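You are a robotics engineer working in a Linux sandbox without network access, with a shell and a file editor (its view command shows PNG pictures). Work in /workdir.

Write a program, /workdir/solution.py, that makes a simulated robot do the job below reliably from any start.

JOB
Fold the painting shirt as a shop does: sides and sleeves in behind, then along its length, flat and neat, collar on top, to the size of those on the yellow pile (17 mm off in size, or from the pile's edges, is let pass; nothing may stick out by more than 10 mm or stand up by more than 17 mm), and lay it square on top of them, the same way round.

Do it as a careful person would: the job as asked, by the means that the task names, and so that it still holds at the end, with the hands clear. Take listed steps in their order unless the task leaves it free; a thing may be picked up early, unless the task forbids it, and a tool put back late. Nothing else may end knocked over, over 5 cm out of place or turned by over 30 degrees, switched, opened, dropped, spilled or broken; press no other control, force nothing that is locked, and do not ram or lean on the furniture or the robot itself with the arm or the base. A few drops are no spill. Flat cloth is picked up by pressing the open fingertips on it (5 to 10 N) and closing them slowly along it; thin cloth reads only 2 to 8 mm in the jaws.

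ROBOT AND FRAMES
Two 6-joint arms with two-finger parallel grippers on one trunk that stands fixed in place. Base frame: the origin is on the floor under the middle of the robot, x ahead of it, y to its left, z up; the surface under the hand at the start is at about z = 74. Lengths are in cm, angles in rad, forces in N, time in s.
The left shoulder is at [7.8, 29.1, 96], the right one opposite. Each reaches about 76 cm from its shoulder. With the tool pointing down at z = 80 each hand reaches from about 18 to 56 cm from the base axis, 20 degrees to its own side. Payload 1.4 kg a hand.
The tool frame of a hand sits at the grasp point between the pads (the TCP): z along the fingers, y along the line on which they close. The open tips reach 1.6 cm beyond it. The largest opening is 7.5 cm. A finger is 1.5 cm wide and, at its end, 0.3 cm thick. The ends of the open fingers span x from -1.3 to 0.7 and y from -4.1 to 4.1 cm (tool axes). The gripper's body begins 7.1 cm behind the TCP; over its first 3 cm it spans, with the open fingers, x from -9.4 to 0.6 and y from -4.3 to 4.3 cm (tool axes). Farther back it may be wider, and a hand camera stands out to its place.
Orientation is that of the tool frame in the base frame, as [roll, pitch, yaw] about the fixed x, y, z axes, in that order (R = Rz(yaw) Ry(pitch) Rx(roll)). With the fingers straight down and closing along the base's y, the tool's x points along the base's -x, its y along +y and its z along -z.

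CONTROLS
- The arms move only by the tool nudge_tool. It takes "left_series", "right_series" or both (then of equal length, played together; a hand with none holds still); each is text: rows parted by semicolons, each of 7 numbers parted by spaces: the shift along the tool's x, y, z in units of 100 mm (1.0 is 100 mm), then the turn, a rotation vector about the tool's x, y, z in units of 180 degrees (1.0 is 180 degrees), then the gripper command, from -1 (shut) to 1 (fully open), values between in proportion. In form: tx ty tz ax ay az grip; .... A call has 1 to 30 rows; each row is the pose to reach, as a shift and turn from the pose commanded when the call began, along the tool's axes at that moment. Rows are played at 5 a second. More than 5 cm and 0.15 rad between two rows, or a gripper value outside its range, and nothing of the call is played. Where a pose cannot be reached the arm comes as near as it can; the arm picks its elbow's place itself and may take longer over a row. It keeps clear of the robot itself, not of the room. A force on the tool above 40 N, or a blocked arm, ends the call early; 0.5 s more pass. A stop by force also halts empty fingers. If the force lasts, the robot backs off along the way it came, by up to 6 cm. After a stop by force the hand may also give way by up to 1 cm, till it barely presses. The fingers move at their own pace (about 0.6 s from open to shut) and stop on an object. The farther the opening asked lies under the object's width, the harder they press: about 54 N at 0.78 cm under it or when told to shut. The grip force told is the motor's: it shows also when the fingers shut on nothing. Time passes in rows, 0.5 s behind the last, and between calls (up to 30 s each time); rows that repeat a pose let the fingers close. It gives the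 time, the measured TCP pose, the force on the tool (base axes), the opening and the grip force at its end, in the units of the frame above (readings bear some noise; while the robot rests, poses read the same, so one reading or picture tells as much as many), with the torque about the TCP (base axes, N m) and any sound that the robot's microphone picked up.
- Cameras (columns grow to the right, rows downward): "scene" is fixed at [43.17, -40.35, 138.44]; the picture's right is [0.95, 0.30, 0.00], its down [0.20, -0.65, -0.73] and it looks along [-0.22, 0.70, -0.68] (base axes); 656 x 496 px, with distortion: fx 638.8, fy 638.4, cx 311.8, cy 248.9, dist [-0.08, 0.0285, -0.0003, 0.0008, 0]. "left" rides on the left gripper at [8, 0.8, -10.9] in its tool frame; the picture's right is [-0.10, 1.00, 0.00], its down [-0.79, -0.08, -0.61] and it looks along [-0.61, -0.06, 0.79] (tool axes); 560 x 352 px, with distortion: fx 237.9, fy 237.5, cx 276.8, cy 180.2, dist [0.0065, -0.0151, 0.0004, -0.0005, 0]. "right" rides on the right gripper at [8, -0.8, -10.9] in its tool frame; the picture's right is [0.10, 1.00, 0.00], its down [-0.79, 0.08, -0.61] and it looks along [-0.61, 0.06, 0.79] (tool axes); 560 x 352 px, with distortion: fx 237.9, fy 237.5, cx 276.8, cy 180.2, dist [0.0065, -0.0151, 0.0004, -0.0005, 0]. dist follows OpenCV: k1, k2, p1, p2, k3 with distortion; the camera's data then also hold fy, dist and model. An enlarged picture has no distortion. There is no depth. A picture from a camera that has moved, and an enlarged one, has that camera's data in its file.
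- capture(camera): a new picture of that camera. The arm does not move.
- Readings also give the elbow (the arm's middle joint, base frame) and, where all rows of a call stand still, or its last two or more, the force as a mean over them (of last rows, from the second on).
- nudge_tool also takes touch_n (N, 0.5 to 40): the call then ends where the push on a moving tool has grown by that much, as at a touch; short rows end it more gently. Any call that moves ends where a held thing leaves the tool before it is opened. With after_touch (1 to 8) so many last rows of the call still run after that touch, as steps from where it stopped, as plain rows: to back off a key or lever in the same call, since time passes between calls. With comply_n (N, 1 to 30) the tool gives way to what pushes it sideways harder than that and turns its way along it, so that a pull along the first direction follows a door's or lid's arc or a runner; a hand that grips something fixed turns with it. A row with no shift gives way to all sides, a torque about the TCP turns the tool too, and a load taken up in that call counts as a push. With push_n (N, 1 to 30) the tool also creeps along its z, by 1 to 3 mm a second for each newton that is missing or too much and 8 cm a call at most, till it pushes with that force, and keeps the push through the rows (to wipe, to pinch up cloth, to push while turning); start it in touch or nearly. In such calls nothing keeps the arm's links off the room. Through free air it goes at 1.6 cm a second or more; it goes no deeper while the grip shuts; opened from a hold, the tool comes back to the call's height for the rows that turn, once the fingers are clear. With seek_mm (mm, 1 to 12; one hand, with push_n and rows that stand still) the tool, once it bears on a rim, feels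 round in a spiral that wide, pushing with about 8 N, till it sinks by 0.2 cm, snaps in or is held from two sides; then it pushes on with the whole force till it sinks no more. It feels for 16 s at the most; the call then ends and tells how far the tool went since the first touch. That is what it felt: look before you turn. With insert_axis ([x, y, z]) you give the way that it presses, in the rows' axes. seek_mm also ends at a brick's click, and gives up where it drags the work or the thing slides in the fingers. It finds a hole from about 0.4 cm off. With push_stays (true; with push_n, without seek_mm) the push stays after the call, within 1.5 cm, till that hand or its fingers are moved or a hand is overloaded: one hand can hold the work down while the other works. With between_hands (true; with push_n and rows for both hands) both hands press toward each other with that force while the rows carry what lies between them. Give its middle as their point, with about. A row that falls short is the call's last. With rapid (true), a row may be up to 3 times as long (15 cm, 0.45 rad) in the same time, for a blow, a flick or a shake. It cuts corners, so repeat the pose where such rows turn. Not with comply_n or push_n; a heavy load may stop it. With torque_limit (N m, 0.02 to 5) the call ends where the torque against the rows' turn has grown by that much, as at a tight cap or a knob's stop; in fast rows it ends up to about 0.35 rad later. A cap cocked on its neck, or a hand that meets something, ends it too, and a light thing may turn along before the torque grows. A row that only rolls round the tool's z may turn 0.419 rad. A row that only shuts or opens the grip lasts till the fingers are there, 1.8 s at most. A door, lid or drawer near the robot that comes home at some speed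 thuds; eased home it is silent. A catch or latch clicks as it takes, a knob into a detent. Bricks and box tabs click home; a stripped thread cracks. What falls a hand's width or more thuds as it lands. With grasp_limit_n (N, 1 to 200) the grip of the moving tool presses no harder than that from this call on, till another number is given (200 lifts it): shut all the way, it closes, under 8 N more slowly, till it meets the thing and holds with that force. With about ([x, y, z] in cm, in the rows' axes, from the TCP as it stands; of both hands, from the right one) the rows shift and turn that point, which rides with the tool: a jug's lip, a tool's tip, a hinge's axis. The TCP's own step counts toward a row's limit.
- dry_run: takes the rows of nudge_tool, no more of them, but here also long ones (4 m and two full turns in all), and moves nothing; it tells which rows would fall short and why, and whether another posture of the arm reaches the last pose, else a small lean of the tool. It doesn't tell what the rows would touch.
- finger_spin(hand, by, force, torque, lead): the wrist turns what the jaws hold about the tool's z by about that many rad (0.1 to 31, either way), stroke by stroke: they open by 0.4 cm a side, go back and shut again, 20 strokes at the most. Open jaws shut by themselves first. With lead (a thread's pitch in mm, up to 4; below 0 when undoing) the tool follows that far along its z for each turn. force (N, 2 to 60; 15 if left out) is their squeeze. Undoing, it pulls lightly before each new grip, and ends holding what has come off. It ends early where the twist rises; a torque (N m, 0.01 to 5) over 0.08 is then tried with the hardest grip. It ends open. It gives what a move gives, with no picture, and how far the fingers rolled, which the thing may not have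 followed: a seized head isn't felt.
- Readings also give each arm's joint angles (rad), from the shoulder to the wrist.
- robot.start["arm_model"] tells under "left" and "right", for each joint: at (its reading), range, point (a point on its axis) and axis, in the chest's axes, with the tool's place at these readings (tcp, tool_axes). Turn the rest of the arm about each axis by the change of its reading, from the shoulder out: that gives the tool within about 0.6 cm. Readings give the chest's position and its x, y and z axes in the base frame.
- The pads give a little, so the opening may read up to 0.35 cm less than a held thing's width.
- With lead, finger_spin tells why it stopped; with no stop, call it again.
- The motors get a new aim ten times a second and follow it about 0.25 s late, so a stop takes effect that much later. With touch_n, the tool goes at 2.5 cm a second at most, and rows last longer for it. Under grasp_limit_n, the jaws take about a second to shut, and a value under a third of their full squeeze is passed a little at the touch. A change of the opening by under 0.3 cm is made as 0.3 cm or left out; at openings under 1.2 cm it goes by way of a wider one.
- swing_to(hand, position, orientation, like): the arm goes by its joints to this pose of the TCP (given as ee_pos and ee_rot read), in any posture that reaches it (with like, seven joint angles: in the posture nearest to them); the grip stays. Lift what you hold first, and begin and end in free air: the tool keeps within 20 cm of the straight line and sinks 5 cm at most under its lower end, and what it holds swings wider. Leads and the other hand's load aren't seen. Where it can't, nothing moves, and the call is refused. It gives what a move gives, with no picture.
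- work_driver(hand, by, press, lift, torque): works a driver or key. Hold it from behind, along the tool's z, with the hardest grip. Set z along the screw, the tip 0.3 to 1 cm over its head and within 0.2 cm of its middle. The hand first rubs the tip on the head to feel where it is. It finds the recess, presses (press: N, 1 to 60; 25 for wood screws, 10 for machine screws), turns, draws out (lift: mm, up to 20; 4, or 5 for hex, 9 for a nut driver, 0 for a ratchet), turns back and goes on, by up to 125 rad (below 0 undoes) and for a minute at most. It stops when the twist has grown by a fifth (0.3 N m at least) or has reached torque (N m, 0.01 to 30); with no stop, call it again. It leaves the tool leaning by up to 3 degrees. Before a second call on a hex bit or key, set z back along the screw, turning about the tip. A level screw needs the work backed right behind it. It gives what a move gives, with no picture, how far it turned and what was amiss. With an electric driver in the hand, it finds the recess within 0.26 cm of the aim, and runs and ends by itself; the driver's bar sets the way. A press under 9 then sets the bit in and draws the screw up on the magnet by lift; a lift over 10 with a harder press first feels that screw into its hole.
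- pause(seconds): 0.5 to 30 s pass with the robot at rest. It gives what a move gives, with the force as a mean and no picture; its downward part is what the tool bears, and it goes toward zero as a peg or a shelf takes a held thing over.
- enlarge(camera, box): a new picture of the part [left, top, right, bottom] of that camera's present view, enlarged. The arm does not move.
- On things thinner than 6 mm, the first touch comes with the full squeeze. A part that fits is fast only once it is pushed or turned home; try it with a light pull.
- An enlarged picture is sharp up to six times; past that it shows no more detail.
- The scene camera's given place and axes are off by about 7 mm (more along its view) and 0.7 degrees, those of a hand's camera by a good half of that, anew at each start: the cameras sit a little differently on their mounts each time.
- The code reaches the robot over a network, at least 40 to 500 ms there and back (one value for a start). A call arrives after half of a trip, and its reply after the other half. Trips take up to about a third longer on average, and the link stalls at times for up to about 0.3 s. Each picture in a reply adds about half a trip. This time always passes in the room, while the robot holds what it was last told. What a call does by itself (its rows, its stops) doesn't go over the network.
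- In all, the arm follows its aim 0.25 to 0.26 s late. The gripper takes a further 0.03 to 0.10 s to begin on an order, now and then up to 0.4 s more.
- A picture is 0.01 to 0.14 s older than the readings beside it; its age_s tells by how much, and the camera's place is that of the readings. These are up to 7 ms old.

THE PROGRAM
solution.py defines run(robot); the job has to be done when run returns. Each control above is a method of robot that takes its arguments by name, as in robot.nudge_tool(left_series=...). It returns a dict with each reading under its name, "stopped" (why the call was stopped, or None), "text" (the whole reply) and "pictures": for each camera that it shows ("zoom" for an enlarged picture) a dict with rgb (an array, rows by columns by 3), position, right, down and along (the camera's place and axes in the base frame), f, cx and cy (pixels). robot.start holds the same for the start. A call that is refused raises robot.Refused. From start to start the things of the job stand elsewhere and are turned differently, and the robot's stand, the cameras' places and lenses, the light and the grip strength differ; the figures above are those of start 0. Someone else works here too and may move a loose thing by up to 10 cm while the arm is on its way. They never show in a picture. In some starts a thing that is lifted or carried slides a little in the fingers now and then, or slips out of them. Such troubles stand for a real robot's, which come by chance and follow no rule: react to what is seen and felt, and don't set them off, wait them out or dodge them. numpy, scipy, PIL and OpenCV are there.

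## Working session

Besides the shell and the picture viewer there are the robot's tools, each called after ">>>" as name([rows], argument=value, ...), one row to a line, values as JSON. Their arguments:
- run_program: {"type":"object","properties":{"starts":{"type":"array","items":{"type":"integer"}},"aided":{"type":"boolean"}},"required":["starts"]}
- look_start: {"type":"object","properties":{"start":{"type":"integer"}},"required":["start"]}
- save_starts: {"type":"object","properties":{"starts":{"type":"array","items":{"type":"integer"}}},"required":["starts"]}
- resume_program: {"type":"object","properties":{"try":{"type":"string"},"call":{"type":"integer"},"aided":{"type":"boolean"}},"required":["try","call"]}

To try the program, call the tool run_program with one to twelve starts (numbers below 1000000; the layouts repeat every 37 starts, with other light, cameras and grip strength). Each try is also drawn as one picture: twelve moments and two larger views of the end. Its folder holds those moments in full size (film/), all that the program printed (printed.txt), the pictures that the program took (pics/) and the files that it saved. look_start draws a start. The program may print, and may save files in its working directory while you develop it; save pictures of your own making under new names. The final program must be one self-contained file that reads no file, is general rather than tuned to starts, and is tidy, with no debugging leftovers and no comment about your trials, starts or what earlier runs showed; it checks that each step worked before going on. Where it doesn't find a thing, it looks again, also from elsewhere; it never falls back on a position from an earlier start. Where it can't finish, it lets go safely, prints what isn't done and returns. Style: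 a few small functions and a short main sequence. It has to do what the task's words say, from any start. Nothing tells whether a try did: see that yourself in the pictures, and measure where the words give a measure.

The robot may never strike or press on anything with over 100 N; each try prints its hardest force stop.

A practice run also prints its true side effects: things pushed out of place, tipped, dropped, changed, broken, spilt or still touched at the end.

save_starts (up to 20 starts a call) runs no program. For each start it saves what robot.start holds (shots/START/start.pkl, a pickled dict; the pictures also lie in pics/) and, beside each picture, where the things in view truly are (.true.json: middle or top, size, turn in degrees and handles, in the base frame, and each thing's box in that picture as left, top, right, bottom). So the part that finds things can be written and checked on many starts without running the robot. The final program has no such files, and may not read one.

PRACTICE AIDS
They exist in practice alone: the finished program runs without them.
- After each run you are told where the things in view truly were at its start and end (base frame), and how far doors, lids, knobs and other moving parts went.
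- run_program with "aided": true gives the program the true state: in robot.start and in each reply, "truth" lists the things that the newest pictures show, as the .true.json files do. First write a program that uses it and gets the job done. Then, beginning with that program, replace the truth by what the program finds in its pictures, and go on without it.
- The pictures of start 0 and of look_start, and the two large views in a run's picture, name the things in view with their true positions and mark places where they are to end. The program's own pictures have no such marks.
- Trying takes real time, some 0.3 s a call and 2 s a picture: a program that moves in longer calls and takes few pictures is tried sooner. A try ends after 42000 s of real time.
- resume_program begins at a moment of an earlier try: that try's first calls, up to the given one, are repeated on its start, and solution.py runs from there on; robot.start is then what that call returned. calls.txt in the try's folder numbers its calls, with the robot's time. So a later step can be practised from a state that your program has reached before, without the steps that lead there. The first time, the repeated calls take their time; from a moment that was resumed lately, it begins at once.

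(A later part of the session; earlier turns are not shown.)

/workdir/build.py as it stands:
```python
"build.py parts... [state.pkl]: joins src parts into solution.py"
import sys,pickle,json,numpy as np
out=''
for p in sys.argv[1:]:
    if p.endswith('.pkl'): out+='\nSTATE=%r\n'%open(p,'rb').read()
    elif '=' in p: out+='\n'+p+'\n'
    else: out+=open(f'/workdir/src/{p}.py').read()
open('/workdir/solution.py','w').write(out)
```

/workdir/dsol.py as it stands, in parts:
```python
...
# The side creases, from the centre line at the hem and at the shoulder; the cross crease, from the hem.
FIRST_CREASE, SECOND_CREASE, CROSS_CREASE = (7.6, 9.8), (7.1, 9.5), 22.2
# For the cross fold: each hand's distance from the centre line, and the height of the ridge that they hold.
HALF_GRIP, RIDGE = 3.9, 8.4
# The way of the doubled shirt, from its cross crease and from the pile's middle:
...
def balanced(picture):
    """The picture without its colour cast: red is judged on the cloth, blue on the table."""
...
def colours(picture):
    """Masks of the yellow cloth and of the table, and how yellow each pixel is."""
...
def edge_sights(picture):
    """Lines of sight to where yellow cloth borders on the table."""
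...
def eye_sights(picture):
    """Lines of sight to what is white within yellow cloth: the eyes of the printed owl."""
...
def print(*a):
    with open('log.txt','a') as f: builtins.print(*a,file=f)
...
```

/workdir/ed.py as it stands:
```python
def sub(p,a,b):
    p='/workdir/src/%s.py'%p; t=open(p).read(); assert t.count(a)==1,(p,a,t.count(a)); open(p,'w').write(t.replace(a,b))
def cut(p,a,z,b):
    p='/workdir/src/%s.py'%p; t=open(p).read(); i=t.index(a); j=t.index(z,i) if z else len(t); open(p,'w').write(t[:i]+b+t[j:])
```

```bash
cd /workdir && sed -n 316,405p src/core.py; cat src/see.py
```

```text
    flat = cv2.undistortPoints(np.asarray(pixels, float).reshape(-1, 1, 2), lens,
                               np.array(picture.get("dist", np.zeros(5)), float))[:, 0]
    return np.c_[flat, np.ones(len(flat))]


def on_plane(sights, camera, height):
    eye, view = camera
    world = sights @ view.T
    return eye + world * ((height - eye[2]) / np.minimum(world[:, 2], -1e-3))[:, None]


def balanced(picture):
    """The picture without its colour cast: red is judged on the cloth, blue on the table."""
    red, green, blue = cv2.split(cv2.blur(picture["rgb"], (3, 3))[::3, ::3] + 1.0)
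    on_cloth = (red / green)[(red > 1.7 * blue) & (green > 1.4 * blue) & (red > 100)] / 1.27
    on_table = (blue / green)[(red < 0.9 * green) & (green > 60)] / 1.035
    cast = [np.median(np.r_[ratios, np.ones(50)]) for ratios in (on_cloth, [], on_table)]
    return np.minimum(picture["rgb"] / np.float32(cast), 255)


def channels(picture):
    return cv2.split(cv2.GaussianBlur(balanced(picture), (0, 0), 0.8))


def colours(picture):
    """Masks of the yellow cloth and of the table, and how yellow each pixel is."""
    red, green, blue = channels(picture)
    warmth = (red - blue) / (red + blue + 10)
    cloth = ndi.binary_dilation((warmth > 0.2) & (green > 1.3 * blue), iterations=2) & (warmth > 0.1)
    table = (red < 0.85 * green) & (red < 0.85 * blue) & (green > 35)
    return ndi.binary_opening(cloth, iterations=2), table, red - blue


def edge_sights(picture):
    """Lines of sight to where yellow cloth borders on the table."""
    cloth, table, yellow = colours(picture)
    row, col = np.nonzero(cloth & ~ndi.binary_erosion(cloth, border_value=1))
    slope = np.gradient(cv2.GaussianBlur(cloth.astype(np.float32), (0, 0), 2))
    out = -np.array([slope[0][row, col], slope[1][row, col]])
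    out /= np.linalg.norm(out, axis=0) + 1e-9
    at = np.array([row, col], float)
    keep = np.all([ndi.map_coordinates(table, at + d * out, order=0) for d in (4, 6)], axis=0)
    at, out = at[:, keep], out[:, keep]
    across = at[..., None] + out[..., None] * np.arange(-3, 3.1, 0.5)
    level = ndi.map_coordinates(yellow, across, order=1, mode="nearest")
    level = np.clip((level - level[:, -1:]) / (level[:, :1] - level[:, -1:] + 1e-6), 0, 1)
    return rays(picture, (at + (level.sum(1) / 2 - 3.25) * out)[::-1].T)


def eye_sights(picture):
    """Lines of sight to what is white within yellow cloth: the eyes of the printed owl."""
    rgb = balanced(picture)
    red, green, blue = cv2.split(rgb)
    inside = ndi.binary_erosion(ndi.binary_fill_holes(colours(picture)[0]), iterations=4)
    around = cv2.medianBlur(rgb.astype(np.uint8), 41)
    row, col = np.nonzero(inside & (blue > 0.62 * red) & (green > around[..., 1]) & (blue > 1.6 * around[..., 2]))
    return rays(picture, np.c_[col, row])


def fingertip_sights(pictures):
    """Lines of sight to the two open fingertips: what stays dark in all of a hand's pictures."""
    light = cv2.GaussianBlur(np.mean([p["rgb"][..., 1] for p in pictures], axis=0), (0, 0), 0.7)
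    cx, cy, f = (pictures[0][key] for key in ("cx", "cy", "f"))
    tips = []
    for side in (-1, 1):
        left, top = int(cx + side * 0.27 * f) - 35, int(cy - 0.13 * f) - 35
        window = light[top:top + 80, left:left + 70]
        labels = ndi.label(window < (np.median(window[:10]) + np.percentile(window, 5)) / 2)[0]
        row, col = np.nonzero(labels == np.bincount(labels[-1])[1:].argmax() + 1)
        tips.append((left + col[row <= row.min() + 2].mean(), top + row.min() - 0.5))
    return rays(pictures[0], tips)


class View:
    """A picture from a hand's camera, with the arm's posture."""

    def __init__(self, rig, arm):
        self.picture = rig.robot.capture(camera=arm.name)["pictures"][arm.name]
        self.arm, self.joints, self.lag = arm, arm.joints, arm.aim - arm.joints
        self.edges, self.eyes = edge_sights(self.picture), eye_sights(self.picture)

    def camera(self, errors=None):
        errors = self.arm.errors if errors is None else errors
        return self.arm.camera(self.joints + errors[18:] * self.lag, errors)


def scene(rig):
    return rig.robot.capture(camera="scene")["pictures"]["scene"]




# ----------------------------------------------------------------- finding

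def look(rig, arm, postures):
    views = [View(rig, arm) for joints in postures if travel(rig, arm, joints)]
    park(rig)
    return views


def look_down(rig, arms, target, bearings):
    set_opening(rig, arms, OPEN)
    views = [view for arm in arms
             for view in look(rig, arm, [arm.solve_top_view(target, bearing, 50) for bearing in bearings])]
    if not views:
        raise Failed("no camera could be brought over the table")
    keep(rig, views, target)  #DEBUG
    rig.scene = scene(rig)
    return views


def rough_place(points, outline):
    """The frame in which this outline meets the most edge points."""
    size = 200
    cells = np.round(points[:, :2] + [40, 100]).astype(int)
    cells = cells[((cells >= 0) & (cells < size)).all(1)]
    empty = np.ones((size, size), bool)
    empty[cells[:, 0], cells[:, 1]] = False
    near = np.exp(-(ndi.distance_transform_edt(empty) / 2.0) ** 2).astype(np.float32)
    best = []
    for angle in np.arange(-180, 180, 4) * DEGREE:
        corners = outline @ turn(UP * angle)[:2, :2].T + 50
        stencil = cv2.polylines(np.zeros((101, 101), np.float32),
                                [np.int32(corners[:, ::-1].round())], True, 1.0)
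        score = cv2.filter2D(near, -1, stencil / stencil.sum(), borderType=cv2.BORDER_CONSTANT)
        x, y = np.unravel_index(score.argmax(), score.shape)
        best.append((score.max(), x - 40.0, y - 100.0, angle))
    return Frame(*max(best)[1:])


def outline_miss(sights, camera, frame):
    """How far each line of sight misses the spread shirt's outline, in hand-camera pixels."""
    points = on_plane(sights, camera, CLOTH)
    return outside(frame.local(points), OUTLINE) * 240 / np.linalg.norm(points - camera[0], axis=1)


def calibrate(rig, views, shirt):
    """Fit the spread shirt's place and the errors of both arms; also gives the median miss."""
    def view_term(view):
        sights = thin(view.edges[abs(outline_miss(view.edges, view.camera(), shirt)) < 40], 60)
        return lambda x: outline_miss(sights, view.camera(x[3:27] + np.r_[x[27:], np.zeros(18)]), Frame(*x[:3]))

    def tip_term(arm):
        sights = fingertip_sights([view.picture for view in views if view.arm is arm])

        def miss(x):
            seen = (np.array([[0.3, -3.9, 0], [0.3, 3.9, 0]]) - arm.eye - x[:3]) @ turn(x[3:]) @ arm.view
            return 240 * (seen[:, :2] / seen[:, 2:] - sights[:, :2]).ravel()
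        return miss

    own = {arm: 3 + 24 * i + np.arange(24) for i, arm in enumerate(rig.arms)}
    terms = [(np.r_[0:3, own[view.arm], 51 + 6 * i:57 + 6 * i], view_term(view)) for i, view in enumerate(views)]
    terms += [(own[arm][12:18], tip_term(arm)) for arm in rig.arms]
    play = np.tile(DEGREE * np.array([0.17, 0.12, 0.17, 0.27, 0.18, 0.25]), len(views))
    x = robust_fit(terms, np.r_[shirt.values(), USUAL_ERRORS, USUAL_ERRORS, 0 * play],
                   np.r_[50, 50, 1, ERROR_SPREAD, ERROR_SPREAD, play], (20, 10, 5, 3, 2, 1.5, 1.5))
    for arm in rig.arms:
        arm.errors = x[own[arm]]
        print(arm.name, ((arm.errors - USUAL_ERRORS) / ERROR_SPREAD).round(1).tolist())  #DEBUG
    print("miss", np.round([np.median(abs(f(x[i]))) for i, f in terms], 1).tolist(), np.std(x[51:] / play).round(2))  #DEBUG
    return Frame(*x[:3]), np.median(abs(np.concatenate([term(x[index]) for index, term in terms])))


def find_shirt(rig):
    """Look at the spread shirt from many postures, which also tells the errors of both arms."""
    points = [on_plane(edge_sights(p), given_pose(p), CLOTH) for p in rig.robot.start["pictures"].values()]
    shirt = rough_place(np.concatenate(points), OUTLINE)
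    park(rig)
    for _ in range(3):
        middle, views = shirt.at(23, 0), []
        for arm in rig.arms:
            views += look(rig, arm, [arm.solve_view(middle + [-back, out * arm.side, up], middle, roll)
                                     for back, out, up, roll in OUTLOOKS])
        if min(sum(view.arm is arm and len(view.edges) > 100 for view in views) for arm in rig.arms) >= 5:
            shirt, miss = calibrate(rig, views, shirt)
            if miss < 1.5:
                return shirt
        views = look_down(rig, rig.arms, np.array([42.0, 0.0, TABLE]), (0.0, np.pi / 2))
        shirt = rough_place(edge_points(views, CLOTH), OUTLINE)
    raise Failed("the spread shirt was not found")


def fit_pile(views, top, layers):
    """The place of the pile's top shirt, near top, and how far the outline misses."""
    heights = LAYERS[:layers]
    eyes = eye_points(views, heights[-1] + 0.5, top.origin)
    close = outside(top.local(edge_points(views, heights[-1])), FOLDED) < 4
    if eyes is None or close.sum() < 100:
        return top, np.inf
    points = [edge_points(views, height)[close] for height in heights]

    def places(x):
        return [Frame(*x[:3]).moved(*offset) for offset in x[3:].reshape(-1, 3)] + [Frame(*x[:3])]

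    def edge_miss(x):
        return np.min([outside(place.local(p), FOLDED) for place, p in zip(places(x), points)], axis=0)

    def eye_miss(x):
        return np.tile(Frame(*x).local(eyes.mean(0)) - FOLDED_EYES, 30)

    x = robust_fit([(np.arange(3 * layers), edge_miss), (np.arange(3), eye_miss)],
                   np.r_[top.values(), [0, 0, 0] * (layers - 1)],
                   np.r_[5, 5, 0.3, [0.25, 0.25, 0.015] * (layers - 1)], (3, 2, 1, 1, 0.5, 0.5))
    return Frame(*x[:3]), np.minimum(abs(edge_miss(x)), 1.5).mean()


def nearer_arm(rig, point):
    return rig.left if point[1] > 0 else rig.right


def find_pile(rig, shirt):
    """Look for the pile where it is expected, then round the table. With no shirt, that lies on it."""
    layers = 2 if shirt else 3
    for spot in ([rig.pile.origin] if rig.pile else []) + list(PILE_SEARCH):
        for _ in range(3):
            views = look_down(rig, [nearer_arm(rig, spot)], spot + 4 * UP, (0.7, -0.7))
            points = edge_points(views, LAYERS[layers - 1])
            if shirt:
                points = points[outside(shirt.place.local(edge_points(views, CLOTH)), shirt.outline()) > 2]
            x, y, angle = rough_place(points, FOLDED).values()
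            angles = angle % (np.pi / 2) + np.arange(-2, 2) * np.pi / 2
            if rig.pile:
                angles = [max(angles, key=lambda angle: np.cos(angle - rig.pile.angle))]
            pile, miss = min((fit_pile(views, Frame(x, y, angle), layers) for angle in angles), key=lambda fit: fit[1])
            report_pile(rig, pile, miss)  #DEBUG
            if miss > 0.9:
                break
            spot, last = pile.origin, spot
            if np.linalg.norm(spot - last) < 4:
                rig.pile = pile
                return
    raise Failed("the pile was not found")


class Shirt:
    """Where the shirt lies (origin in the middle of the hem), and how far in its sides are folded."""

    def __init__(self, place, folds):
        self.place, self.folds = place, folds

    def outline(self):
        def half(fold):
            if fold is None:
                return HALF
            return np.r_[[(0, fold[0]), (44.2 - 0.395 * (fold[1] - 6.4), fold[1])], HALF[5:]]
        return np.r_[half(self.folds.get(1)), (half(self.folds.get(-1))[:-1] * [1, -1])[::-1]]


def fit_shirt(views, points, guess):
    """The shirt, folded like guess, that best meets these edge points, and how far it misses."""
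    def shirt(x):
        return Shirt(Frame(*x[:3]), dict(zip(guess.folds, x[3:].reshape(-1, 2))))

    def edge_miss(x):
        return outside(shirt(x).place.local(points), shirt(x).outline())

    def eye_miss(x):
        return np.tile(Frame(*x).local(eyes.mean(0)) - EYES, 100)

    x = np.r_[guess.place.values(), np.ravel(list(guess.folds.values()))]
    points = points[edge_miss(x) < 6]
    eyes = eye_points(views, CLOTH + 0.4 * len(guess.folds), guess.place.at(*EYES))
    if eyes is None or len(points) < 100:
        return guess, np.inf
    x = robust_fit([(np.arange(len(x)), edge_miss), (np.arange(3), eye_miss)], x,
                   np.r_[5, 5, 0.2, [2] * (len(x) - 3)], (4, 3, 2, 1, 1, 0.5, 0.5))
    print('folds', x[:2].round(1), np.degrees(x[2]).round(1), list(guess.folds), x[3:].round(1), 'eyes', Frame(*x[:3]).local(eyes.mean(0)).round(1), np.percentile(edge_miss(x), [2, 25, 75, 98]).round(1))  #DEBUG
    return shirt(x), np.minimum(abs(edge_miss(x)), 3).mean()


def measure_shirt(rig, expected):
    """Look at the shirt from above; if it is not where it was expected, look again where it is."""
    for _ in range(3):
        views = look_down(rig, rig.arms, expected.place.at(22, 0), (expected.place.angle + np.pi / 2,))
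        points = edge_points(views, CLOTH + 0.2 * len(expected.folds))
        points = points[outside(rig.pile.local(edge_points(views, LAYERS[0])), FOLDED) > 4]
        shirt, miss = fit_shirt(views, points, expected)
        if miss < 0.9:
            return shirt
        expected = Shirt(rough_place(points, expected.outline()), expected.folds)
    raise Failed("the shirt does not lie flat")
```

```bash
cd /workdir && cat runs/063_start5110/log.txt; ls runs/063_start5110 runs/063_start5110/pics; cat runs/063_start5110/calls.txt | cut -c1-250; cat src/dbg.py src/e1.py src/e1_plain.py; cat dbuild.sh final.py
```

```text
None
travel via left [-0.4   0.01  1.82  1.16  0.86  1.4 ] [-0.39  0.53  2.06  0.46  0.62  1.7 ]
travel via left [-0.36  0.09  1.73  1.15  0.87  1.4 ] [-0.36  0.58  1.96  0.48  0.62  1.7 ]
travel via left [-0.4   0.09  1.74  1.16  0.86  1.4 ] [-0.38  0.59  1.96  0.5   0.62  1.7 ]
Not done: folding the shirt onto the pile; the spread shirt was not found.
real 103.73273968696594
runs/063_start5110:
calls.txt
film
film.png
log.txt
pics
printed.txt
solution.py
views_P.pkl

runs/063_start5110/pics:
000_left.json
000_left.png
000_right.json
000_right.png
000_scene.json
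000_scene.png
004_left.json
004_left.png
007_left.json
007_left.png
009_left.json
009_left.png
012_left.json
012_left.png
014_left.json
014_left.png
016_left.json
016_left.png
019_left.json
019_left.png
021_left.json
021_left.png
025_right.json
025_right.png
027_right.json
027_right.png
030_right.json
030_right.png
032_right.json
032_right.png
034_right.json
034_right.png
037_right.json
037_right.png
039_right.json
039_right.png
041_right.json
041_right.png
044_right.json
044_right.png
047_left.json
047_left.png
050_left.json
050_left.png
053_right.json
053_right.png
056_right.json
056_right.png
058_scene.json
058_scene.png
060_left.json
060_left.png
062_left.json
062_left.png
065_left.json
065_left.png
067_left.json
067_left.png
069_left.json
069_left.png
072_left.json
072_left.png
074_left.json
074_left.png
076_left.json
076_left.png
080_right.json
080_right.png
082_right.json
082_right.png
085_right.json
085_right.png
087_right.json
087_right.png
089_right.json
089_right.png
092_right.json
092_right.png
094_right.json
094_right.png
096_right.json
096_right.png
099_right.json
099_right.png
102_left.json
102_left.png
105_left.json
105_left.png
108_right.json
108_right.png
111_right.json
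111_right.png
113_scene.json
113_scene.png
115_left.json
115_left.png
117_left.json
117_left.png
120_left.json
120_left.png
122_left.json
122_left.png
124_left.json
124_left.png
127_left.json
127_left.png
129_left.json
129_left.png
131_left.json
131_left.png
135_right.json
135_right.png
137_right.json
137_right.png
139_right.json
139_right.png
141_right.json
141_right.png
144_right.json
144_right.png
146_right.json
146_right.png
148_right.json
148_right.png
151_right.json
151_right.png
153_right.json
153_right.png
156_left.json
156_left.png
159_left.json
159_left.png
162_right.json
162_right.png
164_right.json
164_right.png
167_scene.json
167_scene.png
1 1.5 s swing_to
2 3.2 s swing_to
3 4.8 s swing_to
4 5.2 s capture
5 6.7 s swing_to
6 7.1 s capture
7 8.9 s swing_to
8 9.2 s capture
9 10.9 s swing_to
10 11.3 s capture
11 13.3 s swing_to
12 13.7 s capture
13 15.7 s swing_to
14 16.1 s capture
15 17.7 s swing_to
16 18.1 s capture
17 19.8 s swing_to
18 20.2 s capture
19 22.0 s swing_to
20 24.0 s swing_to
21 24.4 s capture
22 26.1 s swing_to
23 26.4 s capture
24 28.6 s swing_to
25 29.0 s capture
26 30.6 s swing_to
27 31.0 s capture
28 32.4 s swing_to
29 32.8 s capture
30 34.3 s swing_to
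31 34.7 s capture
32 36.2 s swing_to
33 36.5 s capture
34 38.3 s swing_to
35 38.7 s capture
36 40.4 s swing_to
37 40.8 s capture
38 42.7 s swing_to
39 44.4 s swing_to
40 44.7 s capture
41 46.5 s swing_to
42 46.9 s capture
43 49.0 s swing_to
44 50.6 s swing_to
45 51.0 s capture
46 52.8 s swing_to
47 53.2 s capture
48 55.2 s swing_to
49 55.6 s capture
50 57.6 s swing_to
51 58.0 s capture
52 59.5 s swing_to
53 59.9 s capture
54 61.7 s swing_to
55 62.1 s capture
56 63.8 s swing_to
57 64.1 s capture
58 66.1 s swing_to
59 66.5 s capture
60 68.6 s swing_to
61 69.0 s capture
62 70.5 s swing_to
63 71.0 s capture
64 72.7 s swing_to
65 73.0 s capture
66 74.8 s swing_to
67 76.8 s swing_to
68 77.3 s capture
69 79.0 s swing_to
70 79.4 s capture
71 81.6 s swing_to
72 82.0 s capture
73 83.5 s swing_to
74 83.9 s capture
75 85.4 s swing_to
76 85.8 s capture
77 87.3 s swing_to
78 87.6 s capture
79 89.1 s swing_to
80 89.5 s capture
81 91.2 s swing_to
82 91.6 s capture
83 93.3 s swing_to
84 93.7 s capture
85 95.6 s swing_to
86 97.2 s swing_to
87 97.6 s capture
88 99.4 s swing_to
89 99.8 s capture
90 101.9 s swing_to
91 103.5 s swing_to
92 103.9 s capture
93 105.7 s swing_to
94 106.0 s capture
95 108.1 s swing_to
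96 108.5 s capture
97 110.5 s swing_to
98 110.8 s capture
99 112.4 s swing_to
100 112.7 s capture
101 114.5 s swing_to
102 114.9 s capture
103 116.6 s swing_to
104 117.0 s capture
105 119.0 s swing_to
106 119.3 s capture
107 121.4 s swing_to
108 121.8 s capture
109 123.4 s swing_to
110 123.8 s capture
111 125.5 s swing_to
112 125.8 s capture
113 127.7 s swing_to
114 129.7 s swing_to
115 130.1 s capture
116 131.9 s swing_to
117 132.3 s capture
118 134.5 s swing_to
119 134.8 s capture
120 136.5 s swing_to
121 136.8 s capture
122 138.3 s swing_to
123 138.7 s capture
124 140.1 s swing_to
125 140.5 s capture
126 142.0 s swing_to
127 142.3 s capture
128 144.1 s swing_to
129 144.5 s capture
130 146.2 s swing_to
131 146.6 s capture
132 148.5 s swing_to
133 150.1 s swing_to
134 150.5 s capture
135 152.3 s swing_to
136 152.7 s capture
137 154.8 s swing_to
138 156.4 s swing_to
139 156.8 s capture
140 158.5 s swing_to
141 158.9 s capture
142 161.0 s swing_to
143 161.4 s capture


import pickle, time, builtins
def true_frame(truth):
    s=[t for t in truth if t['name']=='painting shirt'][0]
    c=np.array(s['own_corners']); hm=(c[0]+c[1])/2; v=c[3]-c[2]+c[0]-c[1]
    return Frame(hm[0],hm[1],np.arctan2(-v[0],v[1]))
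LAY=[(44.9,9.9),(42.0,-0.6),(46.4,-3.0),(43.5,-10.2),(51.6,15.1),(52.3,-6.6),(46.9,5.5),(44.4,13.0),(47.2,1.3),(44.8,6.5),(43.8,2.5),(46.8,12.1),(42.5,4.7),(49.1,2.1),(47.1,0.0),(46.0,-1.4),(46.9,1.8),(46.2,0.1),(52.3,10.9),(50.9,6.9),(42.2,13.9),(50.7,8.5),(45.9,0.9),(43.9,2.6),(47.0,6.8),(43.1,6.0),(43.3,2.0),(46.9,2.2),(43.6,4.6),(43.9,6.9),(43.3,-2.7),(46.0,4.4),(45.7,1.2),(47.6,-4.3),(43.5,11.2),(52.8,6.2),(50.1,7.1)]
def layout(robot):
    s=[t for t in robot.start['truth'] if t['name']=='painting shirt'][0]
    return int(np.linalg.norm(np.array(LAY)-s['centre'][:2],axis=1).argmin())
def print(*a):
    with open('log.txt','a') as f: builtins.print(*a,file=f)
TAG=['P']; TRUTH=[[]]
def spy(robot):
    class R:
        def __getattr__(s,k): return getattr(robot,k)
        def capture(s,**k):
            r=robot.capture(**k)
            if k['camera']!='scene': TRUTH[0]=r.get('truth',[])
            return r
    return R()
def slabs(T):
    return [Frame(*t['centre'][:2],np.radians(t['yaw']+90)) for t in sorted([t for t in T if t['name'].startswith('folded')],key=lambda t:t['centre'][2])]
def fmt(v): return '(%.1f %.1f %.0f)'%(v[0],v[1],np.degrees(v[2]))
def snap(rig,tag,cams=('scene','left','right')):
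    for c in cams: cv2.imwrite('s_%s_%s.png'%(tag,c),rig.robot.capture(camera=c)['pictures'][c]['rgb'][...,::-1])
def keep(rig,views,target,tag=None):
    for v in views: v.picture['target']=target; v.picture['truth']=TRUTH[0]
    pickle.dump([(v.camera(),v.picture) for v in views],open('views_%s.pkl'%(tag or TAG[0]),'wb'))
def report_pile(rig,p,miss):
    T=slabs(TRUTH[0]); print('pile',TAG[0],fmt(p.values()),'miss %.2f'%miss,'err',T and fmt(T[-1].way_to(p)),'lower',len(T)>1 and fmt(T[1].way_to(T[0])))
def report_shirt(F):
    for t in TRUTH[0]:
        if t['name']=='painting shirt': print(TAG[0],'corners',F.local(np.array(t['own_corners']+[t['neck']])).round(1).tolist(),'top',t['top_z'])
def save(rig,**k):
    pickle.dump(dict(arms=[vars(a) for a in rig.arms],pile=rig.pile.values(),**k),open('state_%s.pkl'%TAG[0],'wb')); print(TAG[0],'ends at',rig.t)
def resume_rig(robot):
    rig=Rig.__new__(Rig); rig.robot=robot; st=pickle.loads(STATE); rig.arms=[]
    for d in st['arms']:
        a=Arm.__new__(Arm); vars(a).update(d); a.read(robot.start); rig.arms.append(a)
    rig.left,rig.right=rig.arms; rig.t=0; rig.trunk_room=3.0; rig.pile=Frame(*st['pile'])
    return rig,st
def sides(rig,F,tag,z=9.5):
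    o=[]
    for a,b in ((rig.left,-np.pi/2),(rig.right,np.pi/2)):
        P,m=min((first_postures(rig,{a:(0,l,0)},line(F.at(0,a.side*19,z),F.angle+b)) for l in (1.15,)),key=lambda f:f[1])
        up=reach(rig,{a:(a.true(P[a])[0]+14*UP,a.true(P[a])[1])},P)[0]
        if m<1.5 and travel(rig,a,up[a]):
            follow(rig,[P],OPEN); v=View(rig,a); o.append((v.camera(),v.picture)); follow(rig,[up],OPEN); park(rig)
    pickle.dump((o,F.values()),open('side_%s.pkl'%tag,'wb'))

V={}
BASE={}
VAR={}
def put_pile_back(*a): pass
def check(rig,tag): pass
def check0(rig,tag):
    TAG[0]=tag; look_down(rig,[rig.right],rig.pile.at(0,0,5),(.7,-.7)); report_shirt(rig.pile)
def extra(rig): rig.pile and report_shirt(rig.pile)
main=run
def run(robot):
    robot=spy(robot); V.update(BASE); V.update(VAR.get(layout(robot),{})); print(VAR.get(layout(robot))); globals().update({k:v for k,v in V.items() if k.isupper()}); t=time.time()
    main(robot); print('real',time.time()-t)

V={}
BASE={}
VAR={}
def check(rig,tag):
    TAG[0]=tag; look_down(rig,[rig.right],rig.pile.at(0,0,5),(.7,-.7)); report_shirt(rig.pile)
def extra(rig): rig.pile and report_shirt(rig.pile)
main=run
def run(robot):
    robot=spy(robot); V.update(BASE); V.update(VAR.get(layout(robot),{})); print(VAR.get(layout(robot))); globals().update({k:v for k,v in V.items() if k.isupper()}); t=time.time()
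    main(robot); print('real',time.time()-t)
python build.py core plan see job main dbg e1 && cp solution.py dsol.py
"joins the src parts without their debug lines into solution.py"
text=''.join(open(f'/workdir/src/{p}.py').read() for p in 'core plan see job main'.split())
open('/workdir/solution.py','w').write(''.join(l for l in text.splitlines(True) if '#DEBUG' not in l))
```

```bash
cd /workdir && cat > t19.py <<'E'
import sys,json,glob,cv2,numpy as np
import dsol as S
d='runs/063_start5110/pics/'
def load(f):
    p=json.load(open(f.replace('.png','.json'))); p['rgb']=cv2.imread(f)[...,::-1].copy(); return p
rows=[]
for n in ['004_left','009_left','025_right','030_right']:
    p=load(d+n+'.png'); c,t,_=S.colours(p)
    print(n,p.keys() if n=='004_left' else '',c.sum(),t.sum(), np.median(p['rgb'][c],0) if c.any() else None)
    m=np.zeros_like(p['rgb']); m[c]=(255,255,0); m[t]=(0,160,160)
    rows.append(np.hstack([p['rgb'],S.balanced(p).astype(np.uint8),m]))
cv2.imwrite('pics/T.png',np.vstack(rows)[...,::-1])
E
OMP_NUM_THREADS=1 python t19.py
```

```text
004_left dict_keys(['position', 'right', 'down', 'along', 'f', 'cx', 'cy', 'fy', 'dist', 'model', 'age_s', 'rgb']) 54002 46400 [202. 157.  72.]
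009_left  66993 55105 [199. 155.  70.]
025_right  47321 2 [255. 247. 114.]
030_right  47533 216 [255. 244. 113.]
```

View /workdir/pics/T.png

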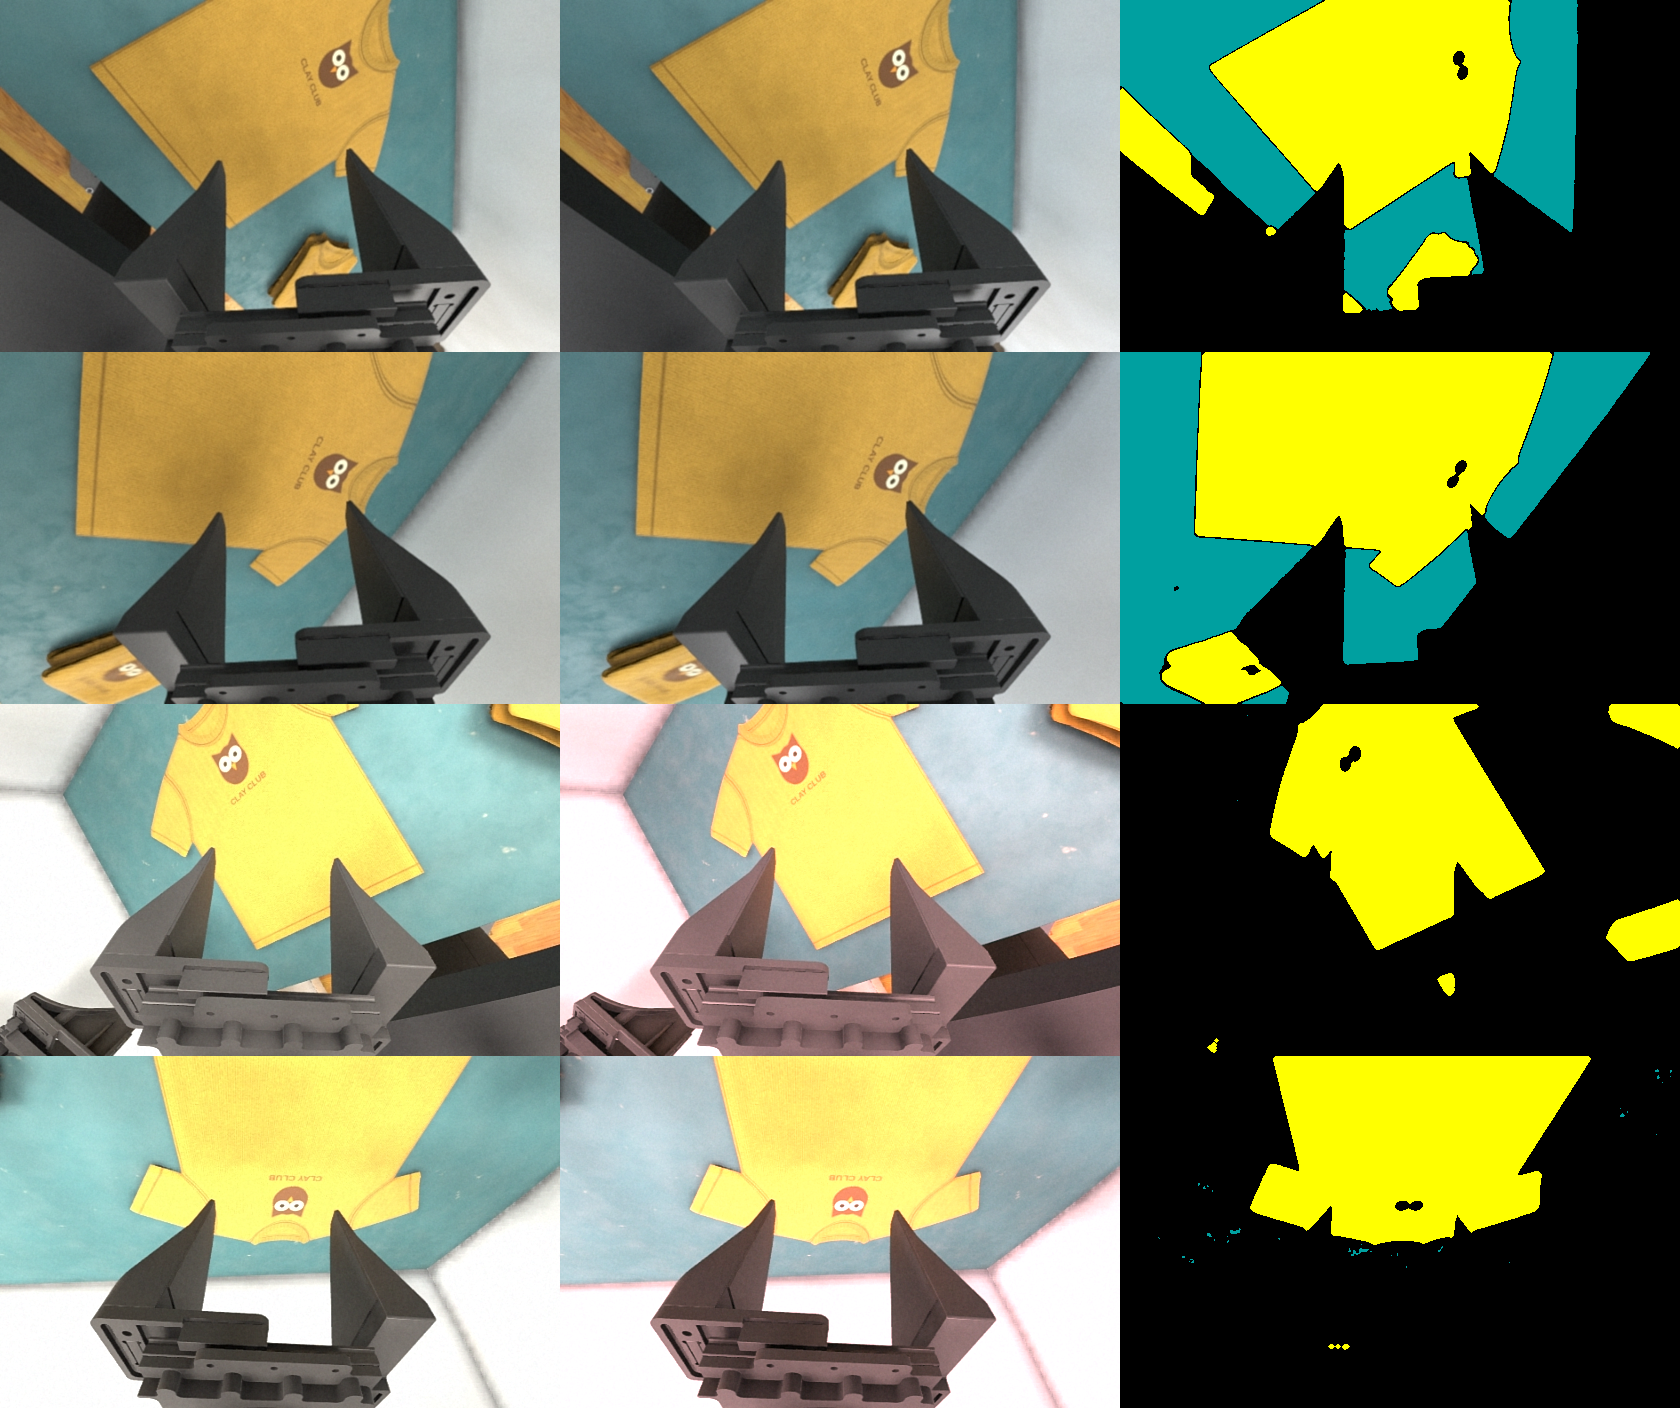

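```bash
cd /workdir && cat > ex.py <<'E'
import sys,json,glob,cv2,numpy as np,re,pickle
import dsol as S
seen={}
for d in sorted(glob.glob('runs/*_start*'))+sorted(glob.glob('shots/*')):
    n=int(re.search(r'(\d+)$',d)[1]) if re.search(r'(\d+)$',d) else None
    if n is None: continue
    fs=[d+'/pics/000_%s.png'%c for c in ('left','right','scene')]
    import os
    if all(map(os.path.exists,fs)): seen[n]=d
print(len(seen))
R=[]
for n,d in seen.items():
    for k,c in enumerate(('left','right','scene')):
        rgb=cv2.imread(d+'/pics/000_%s.png'%c)[...,::-1]
        r,g,b=cv2.split(cv2.blur(rgb,(3,3))[::3,::3]+1.0)
        cl=(r>1.7*b)&(g>1.4*b)&(r>100); tb=(r<.9*g)&(g>60)
        if cl.sum()<10 or tb.sum()<10: print('few',n,c); continue
        R.append((n,k,np.median(g[cl]),np.median(r[cl]),(r[cl]>252).mean(),np.median((r/g)[cl]),np.median((r/g)[tb]),np.median((b/g)[tb]),np.median(g[tb])))
R=np.array(R); pickle.dump((seen,R),open('ex.pkl','wb'))
np.set_printoptions(suppress=True,precision=2,linewidth=150)
for k in range(3):
    print(k); print(np.percentile(R[R[:,1]==k][:,2:],[0,1,5,50,95,99,100],axis=0))
print(R[np.argsort(-R[:,2])[:14]]); print(R[np.argsort(R[:,2])[:8]])
E
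OMP_NUM_THREADS=1 python ex.py; cat wb2.py | head -30
```

```text
260
0
[[114.   131.     0.     1.1    0.58   0.93  80.  ]
 [117.77 146.36   0.     1.14   0.62   0.96  83.  ]
 [121.   156.     0.     1.2    0.65   0.97  87.95]
 [143.5  183.     0.     1.27   0.68   1.03 102.  ]
 [168.   215.     0.     1.33   0.72   1.09 123.  ]
 [181.46 227.82   0.03   1.35   0.73   1.12 129.82]
 [192.   241.     0.18   1.37   0.75   1.18 135.  ]]
1
[[106.   136.     0.     1.02   0.61   0.91  84.  ]
 [113.59 146.36   0.     1.16   0.64   0.95  87.59]
 [121.   153.     0.     1.2    0.65   0.97  94.  ]
 [144.   183.     0.     1.27   0.68   1.03 113.  ]
 [168.05 215.     0.01   1.34   0.73   1.09 139.  ]
 [185.46 235.56   0.3    1.38   0.75   1.11 152.82]
 [248.   255.     0.88   1.43   0.78   1.13 199.  ]]
2
[[ 99.   131.     0.     1.1    0.64   0.91  71.  ]
 [115.   145.     0.     1.17   0.64   0.93  80.  ]
 [124.   157.     0.     1.2    0.65   0.96  86.95]
 [145.   183.     0.     1.27   0.69   1.03 104.  ]
 [165.05 211.     0.     1.34   0.75   1.09 133.  ]
 [173.41 219.     0.04   1.38   0.83   1.1  145.41]
 [193.   242.     0.29   1.39   0.87   1.14 163.  ]]
[[5110.      1.    248.    255.      0.88    1.02    0.75    0.98  199.  ]
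 [ 784.      1.    218.    255.      0.82    1.17    0.7     1.04  168.  ]
 [  20.      2.    193.    236.      0.13    1.22    0.7     1.07  163.  ]
 [1150.      0.    192.    241.      0.18    1.25    0.68    1.05  133.  ]
 [ 437.      2.    191.    242.      0.29    1.26    0.7     1.04  131.  ]
 [ 450.      1.    189.    229.      0.06    1.21    0.67    1.06  154.  ]
 [1055.      0.    187.    229.      0.      1.23    0.66    1.02  135.  ]
 [1140.      0.    185.    230.      0.01    1.25    0.67    1.09  125.  ]
 [1130.      1.    183.    245.      0.33    1.34    0.75    0.98  152.  ]
 [  14.      1.    180.    223.      0.01    1.24    0.69    1.05  148.  ]
 [5061.      0.    179.    216.      0.      1.21    0.65    1.05  131.  ]
 [1119.      0.    179.    218.      0.01    1.22    0.67    1.1   127.  ]
 [1146.      1.    178.    222.      0.11    1.24    0.69    1.03  145.  ]
 [  32.      1.    176.    221.      0.      1.26    0.68    0.99  139.  ]]
[[ 858.      2.     99.    131.      0.      1.32    0.68    1.03   71.  ]
 [ 449.      2.    102.    137.      0.      1.34    0.73    0.96   81.  ]
 [4180.      1.    106.    136.      0.      1.29    0.69    1.01   85.  ]
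 [5039.      1.    109.    153.      0.      1.4     0.75    0.97   84.  ]
 [  36.      1.    113.    144.      0.      1.28    0.68    1.03   88.  ]
 [5073.      0.    114.    144.      0.      1.28    0.68    1.04   81.  ]
 [ 747.      1.    114.    148.      0.      1.31    0.69    0.99   90.  ]
 [1126.      1.    115.    144.      0.      1.26    0.66    1.05   88.  ]]
import glob,cv2,json,numpy as np,random,dsol as s,dold as o,time
random.seed(1); R=[]; seen=set()
for d in sorted(glob.glob('runs/0[2-4]*_start*'))[::-1]:
    n=int(d.split('start')[1])
    if n in seen or len(glob.glob(d+'/pics/*.png'))<20: continue
    seen.add(n)
    for ci,c in enumerate(('left','right')):
        F=sorted(glob.glob(d+f'/pics/*_{c}.png')); v=np.zeros(4)
        for f in random.sample(F,min(6,len(F))):
            p=json.load(open(f[:-3]+'json')); p['rgb']=cv2.imread(f)[...,::-1].copy(); v+=[len(m.edge_sights(p)) for m in (o,s)]+[len(m.eye_sights(p)) for m in (o,s)]
        R.append([n,ci,v[1]/v[0],v[3]/v[2]])
R=np.array(R); np.set_printoptions(precision=2,suppress=True); print(np.percentile(R[:,2:],[0,2,10,50,90,98,100],axis=0).T); print(R[R[:,0]==1120]); print(s.balanced(p).dtype)
# synthetic casts and exposure
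p=json.load(open('runs/042_start1119/pics/047_right.json')); rgb=cv2.imread('runs/042_start1119/pics/047_right.png')[...,::-1]
for g in ([1,1,1],[1.2,1,.8],[.8,1,1.2],[1.15,1,1.15],[.85,1,.85],[.5,.5,.5],[1.3,1.3,1.3]):
    p['rgb']=np.clip(rgb*np.array(g),0,255).astype(np.uint8); print(g,[len(m.edge_sights(p)) for m in (o,s)]+[len(m.eye_sights(p)) for m in (o,s)])
```

```bash
cd /workdir && cp dsol.py dold.py && python - <<'E'
from ed import *
sub('core','''    on_cloth = (red / green)[(red > 1.7 * blue) & (green > 1.4 * blue) & (red > 100)] / 1.27
''','''    tint = np.where(red < 250, red / green / 1.27, 1)     # overexposed cloth tells nothing
    on_cloth = tint[(red > 1.7 * blue) & (green > 1.4 * blue) & (red > 100)]
''')
sub('core','(green > around[..., 1])','(green >= around[..., 1])')
sub('core','(7.6, 9.8), (7.1, 9.5), 22.2','(8.35, 8.9), (7.7, 8.55), 22.2')
sub('core','HALF_GRIP, RIDGE = 3.9, 8.4','HALF_GRIP, RIDGE = 3.85, 8.4')
E
bash dbuild.sh; cat > wb3.py <<'E'
import glob,cv2,json,numpy as np,random,dsol as s,dold as o,pickle
seen,_=pickle.load(open('ex.pkl','rb'))
for n,c in ((5110,'right'),(784,'right'),(1150,'left'),(1130,'right'),(450,'right'),(4180,'right'),(5039,'right'),(1120,'left'),(1120,'right')):
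    F=sorted(glob.glob(seen[n]+f'/pics/*_{c}.png'))[:14]; v=[]
    for f in F:
        p=json.load(open(f[:-3]+'json')); p['rgb']=cv2.imread(f)[...,::-1].copy(); v.append([len(m.edge_sights(p)) for m in (o,s)]+[len(m.eye_sights(p)) for m in (o,s)])
    print(n,c); print(np.array(v).T)
p=json.load(open('runs/042_start1119/pics/047_right.json')); rgb=cv2.imread('runs/042_start1119/pics/047_right.png')[...,::-1]
for g in ([1,1,1],[1.2,1,.8],[.8,1,1.2],[1.15,1,1.15],[.85,1,.85],[.5,.5,.5],[.4,.4,.4],[1.3,1.3,1.3],[1.8,1.8,1.8],[2,2,2],[1.9,1.7,1.6]):
    p['rgb']=np.clip(rgb*np.array(g,float),0,255).astype(np.uint8); print(g,[len(m.edge_sights(p)) for m in (o,s)]+[len(m.eye_sights(p)) for m in (o,s)])
E
OMP_NUM_THREADS=1 python wb3.py
```

```text
5110 right
[[   0    0   34    0    0   13    0   80    0    0    0    0    0    0]
 [1104  712  768  586  847  703  681  812  797  719 1078  642  700  755]
 [ 487  267  478  191  352  320  547  603  561  335  465    0  264  465]
 [ 511  267  478  195  380  318  548  606  581  335  474    0  264  463]]
784 right
[[1201  778 1035  566  823  834  720  825  751  600  735  564  812  787]
 [1243  779 1035  566  823  834  720  825  751  600  734  564  811  954]
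 [ 656  335  564  244  209  279  475  509  687  343  349    6  504  480]
 [ 660  335  566  244  209  279  477  510  689  343  352    6  506  482]]
1150 left
[[ 897  796 1143  622  674  597  659  627  526  601  751  715]
 [ 897  796 1143  622  676  597  659  627  526  600  751  715]
 [   0  415  666  314  196  245  397  486  188  361  267  262]
 [   0  416  666  315  196  247  397  487  188  361  269  262]]
1130 right
[[1077  546  777  612  789  767  778  786  732  583  733  705  616  611]
 [1075  546  777  613  783  709  778  751  718  582  735  699  620  611]
 [ 430  311  548  230  369  346  448  538  178  355  352  429  221  176]
 [ 431  312  550  231  370  329  450  539  180  355  345  427  220  178]]
450 right
[[1236  757  800  593  831  770  833  692  682  651  782  836  792  870]
 [1237  757  805  592  831  770  833  692  682  651  773  835  792  872]
 [ 404  296  536  284  391  283  441  533  179  354  278  300  305  316]
 [ 405  298  539  286  391  282  441  534  179  356  280  301  309  316]]
4180 right
[[908 605 720 598 742 807 643 894 769 630 884 832 932 880]
 [908 605 720 598 742 807 643 894 769 630 884 832 932 880]
 [456 305   0 262 332 245 264 459 161 311 258 280 291 305]
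 [463 307   0 263 332 247 264 460 162 311 259 282 295 308]]
5039 right
[[1199  754  819  608  763  921  741  771  771  652  760  573  795  938]
 [1199  754  819  608  763  921  741  771  771  652  760  573  795  938]
 [ 601  336  534  353  644  498  482  997  638  328  338    0  501  465]
 [ 607  339  535  354  645  498  483 1003  644  330  339    0  505  468]]
1120 left
[[ 714  630 1028  647  724  537  654  702  513  673  742  747]
 [ 714  630 1028  647  724  537  654  702  513  673  742  747]
 [   0  292  473  320  237  287  487  581  227  438  270  362]
 [   0  295  476  325  239  287  490  583  230  441  271  364]]
1120 right
[[1054  619  832  519  753  802  778  718  669  691  901  888  566  564]
 [1054  619  832  519  753  802  778  718  669  691  901  888  566  564]
 [ 480  255  419  271  191  255  417  495  179  351  332  382  176  178]
 [ 485  255  419  272  191  255  417  496  180  351  339  383  177  179]]
[1, 1, 1] [791, 791, 410, 414]
[1.2, 1, 0.8] [791, 783, 411, 355]
[0.8, 1, 1.2] [793, 793, 417, 421]
[1.15, 1, 1.15] [792, 792, 411, 386]
[0.85, 1, 0.85] [791, 791, 414, 418]
[0.5, 0.5, 0.5] [791, 791, 410, 415]
[0.4, 0.4, 0.4] [789, 789, 420, 426]
[1.3, 1.3, 1.3] [788, 793, 425, 429]
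[1.8, 1.8, 1.8] [33, 328, 0, 448]
[2, 2, 2] [56, 56, 0, 0]
[1.9, 1.7, 1.6] [0, 737, 25, 442]
```

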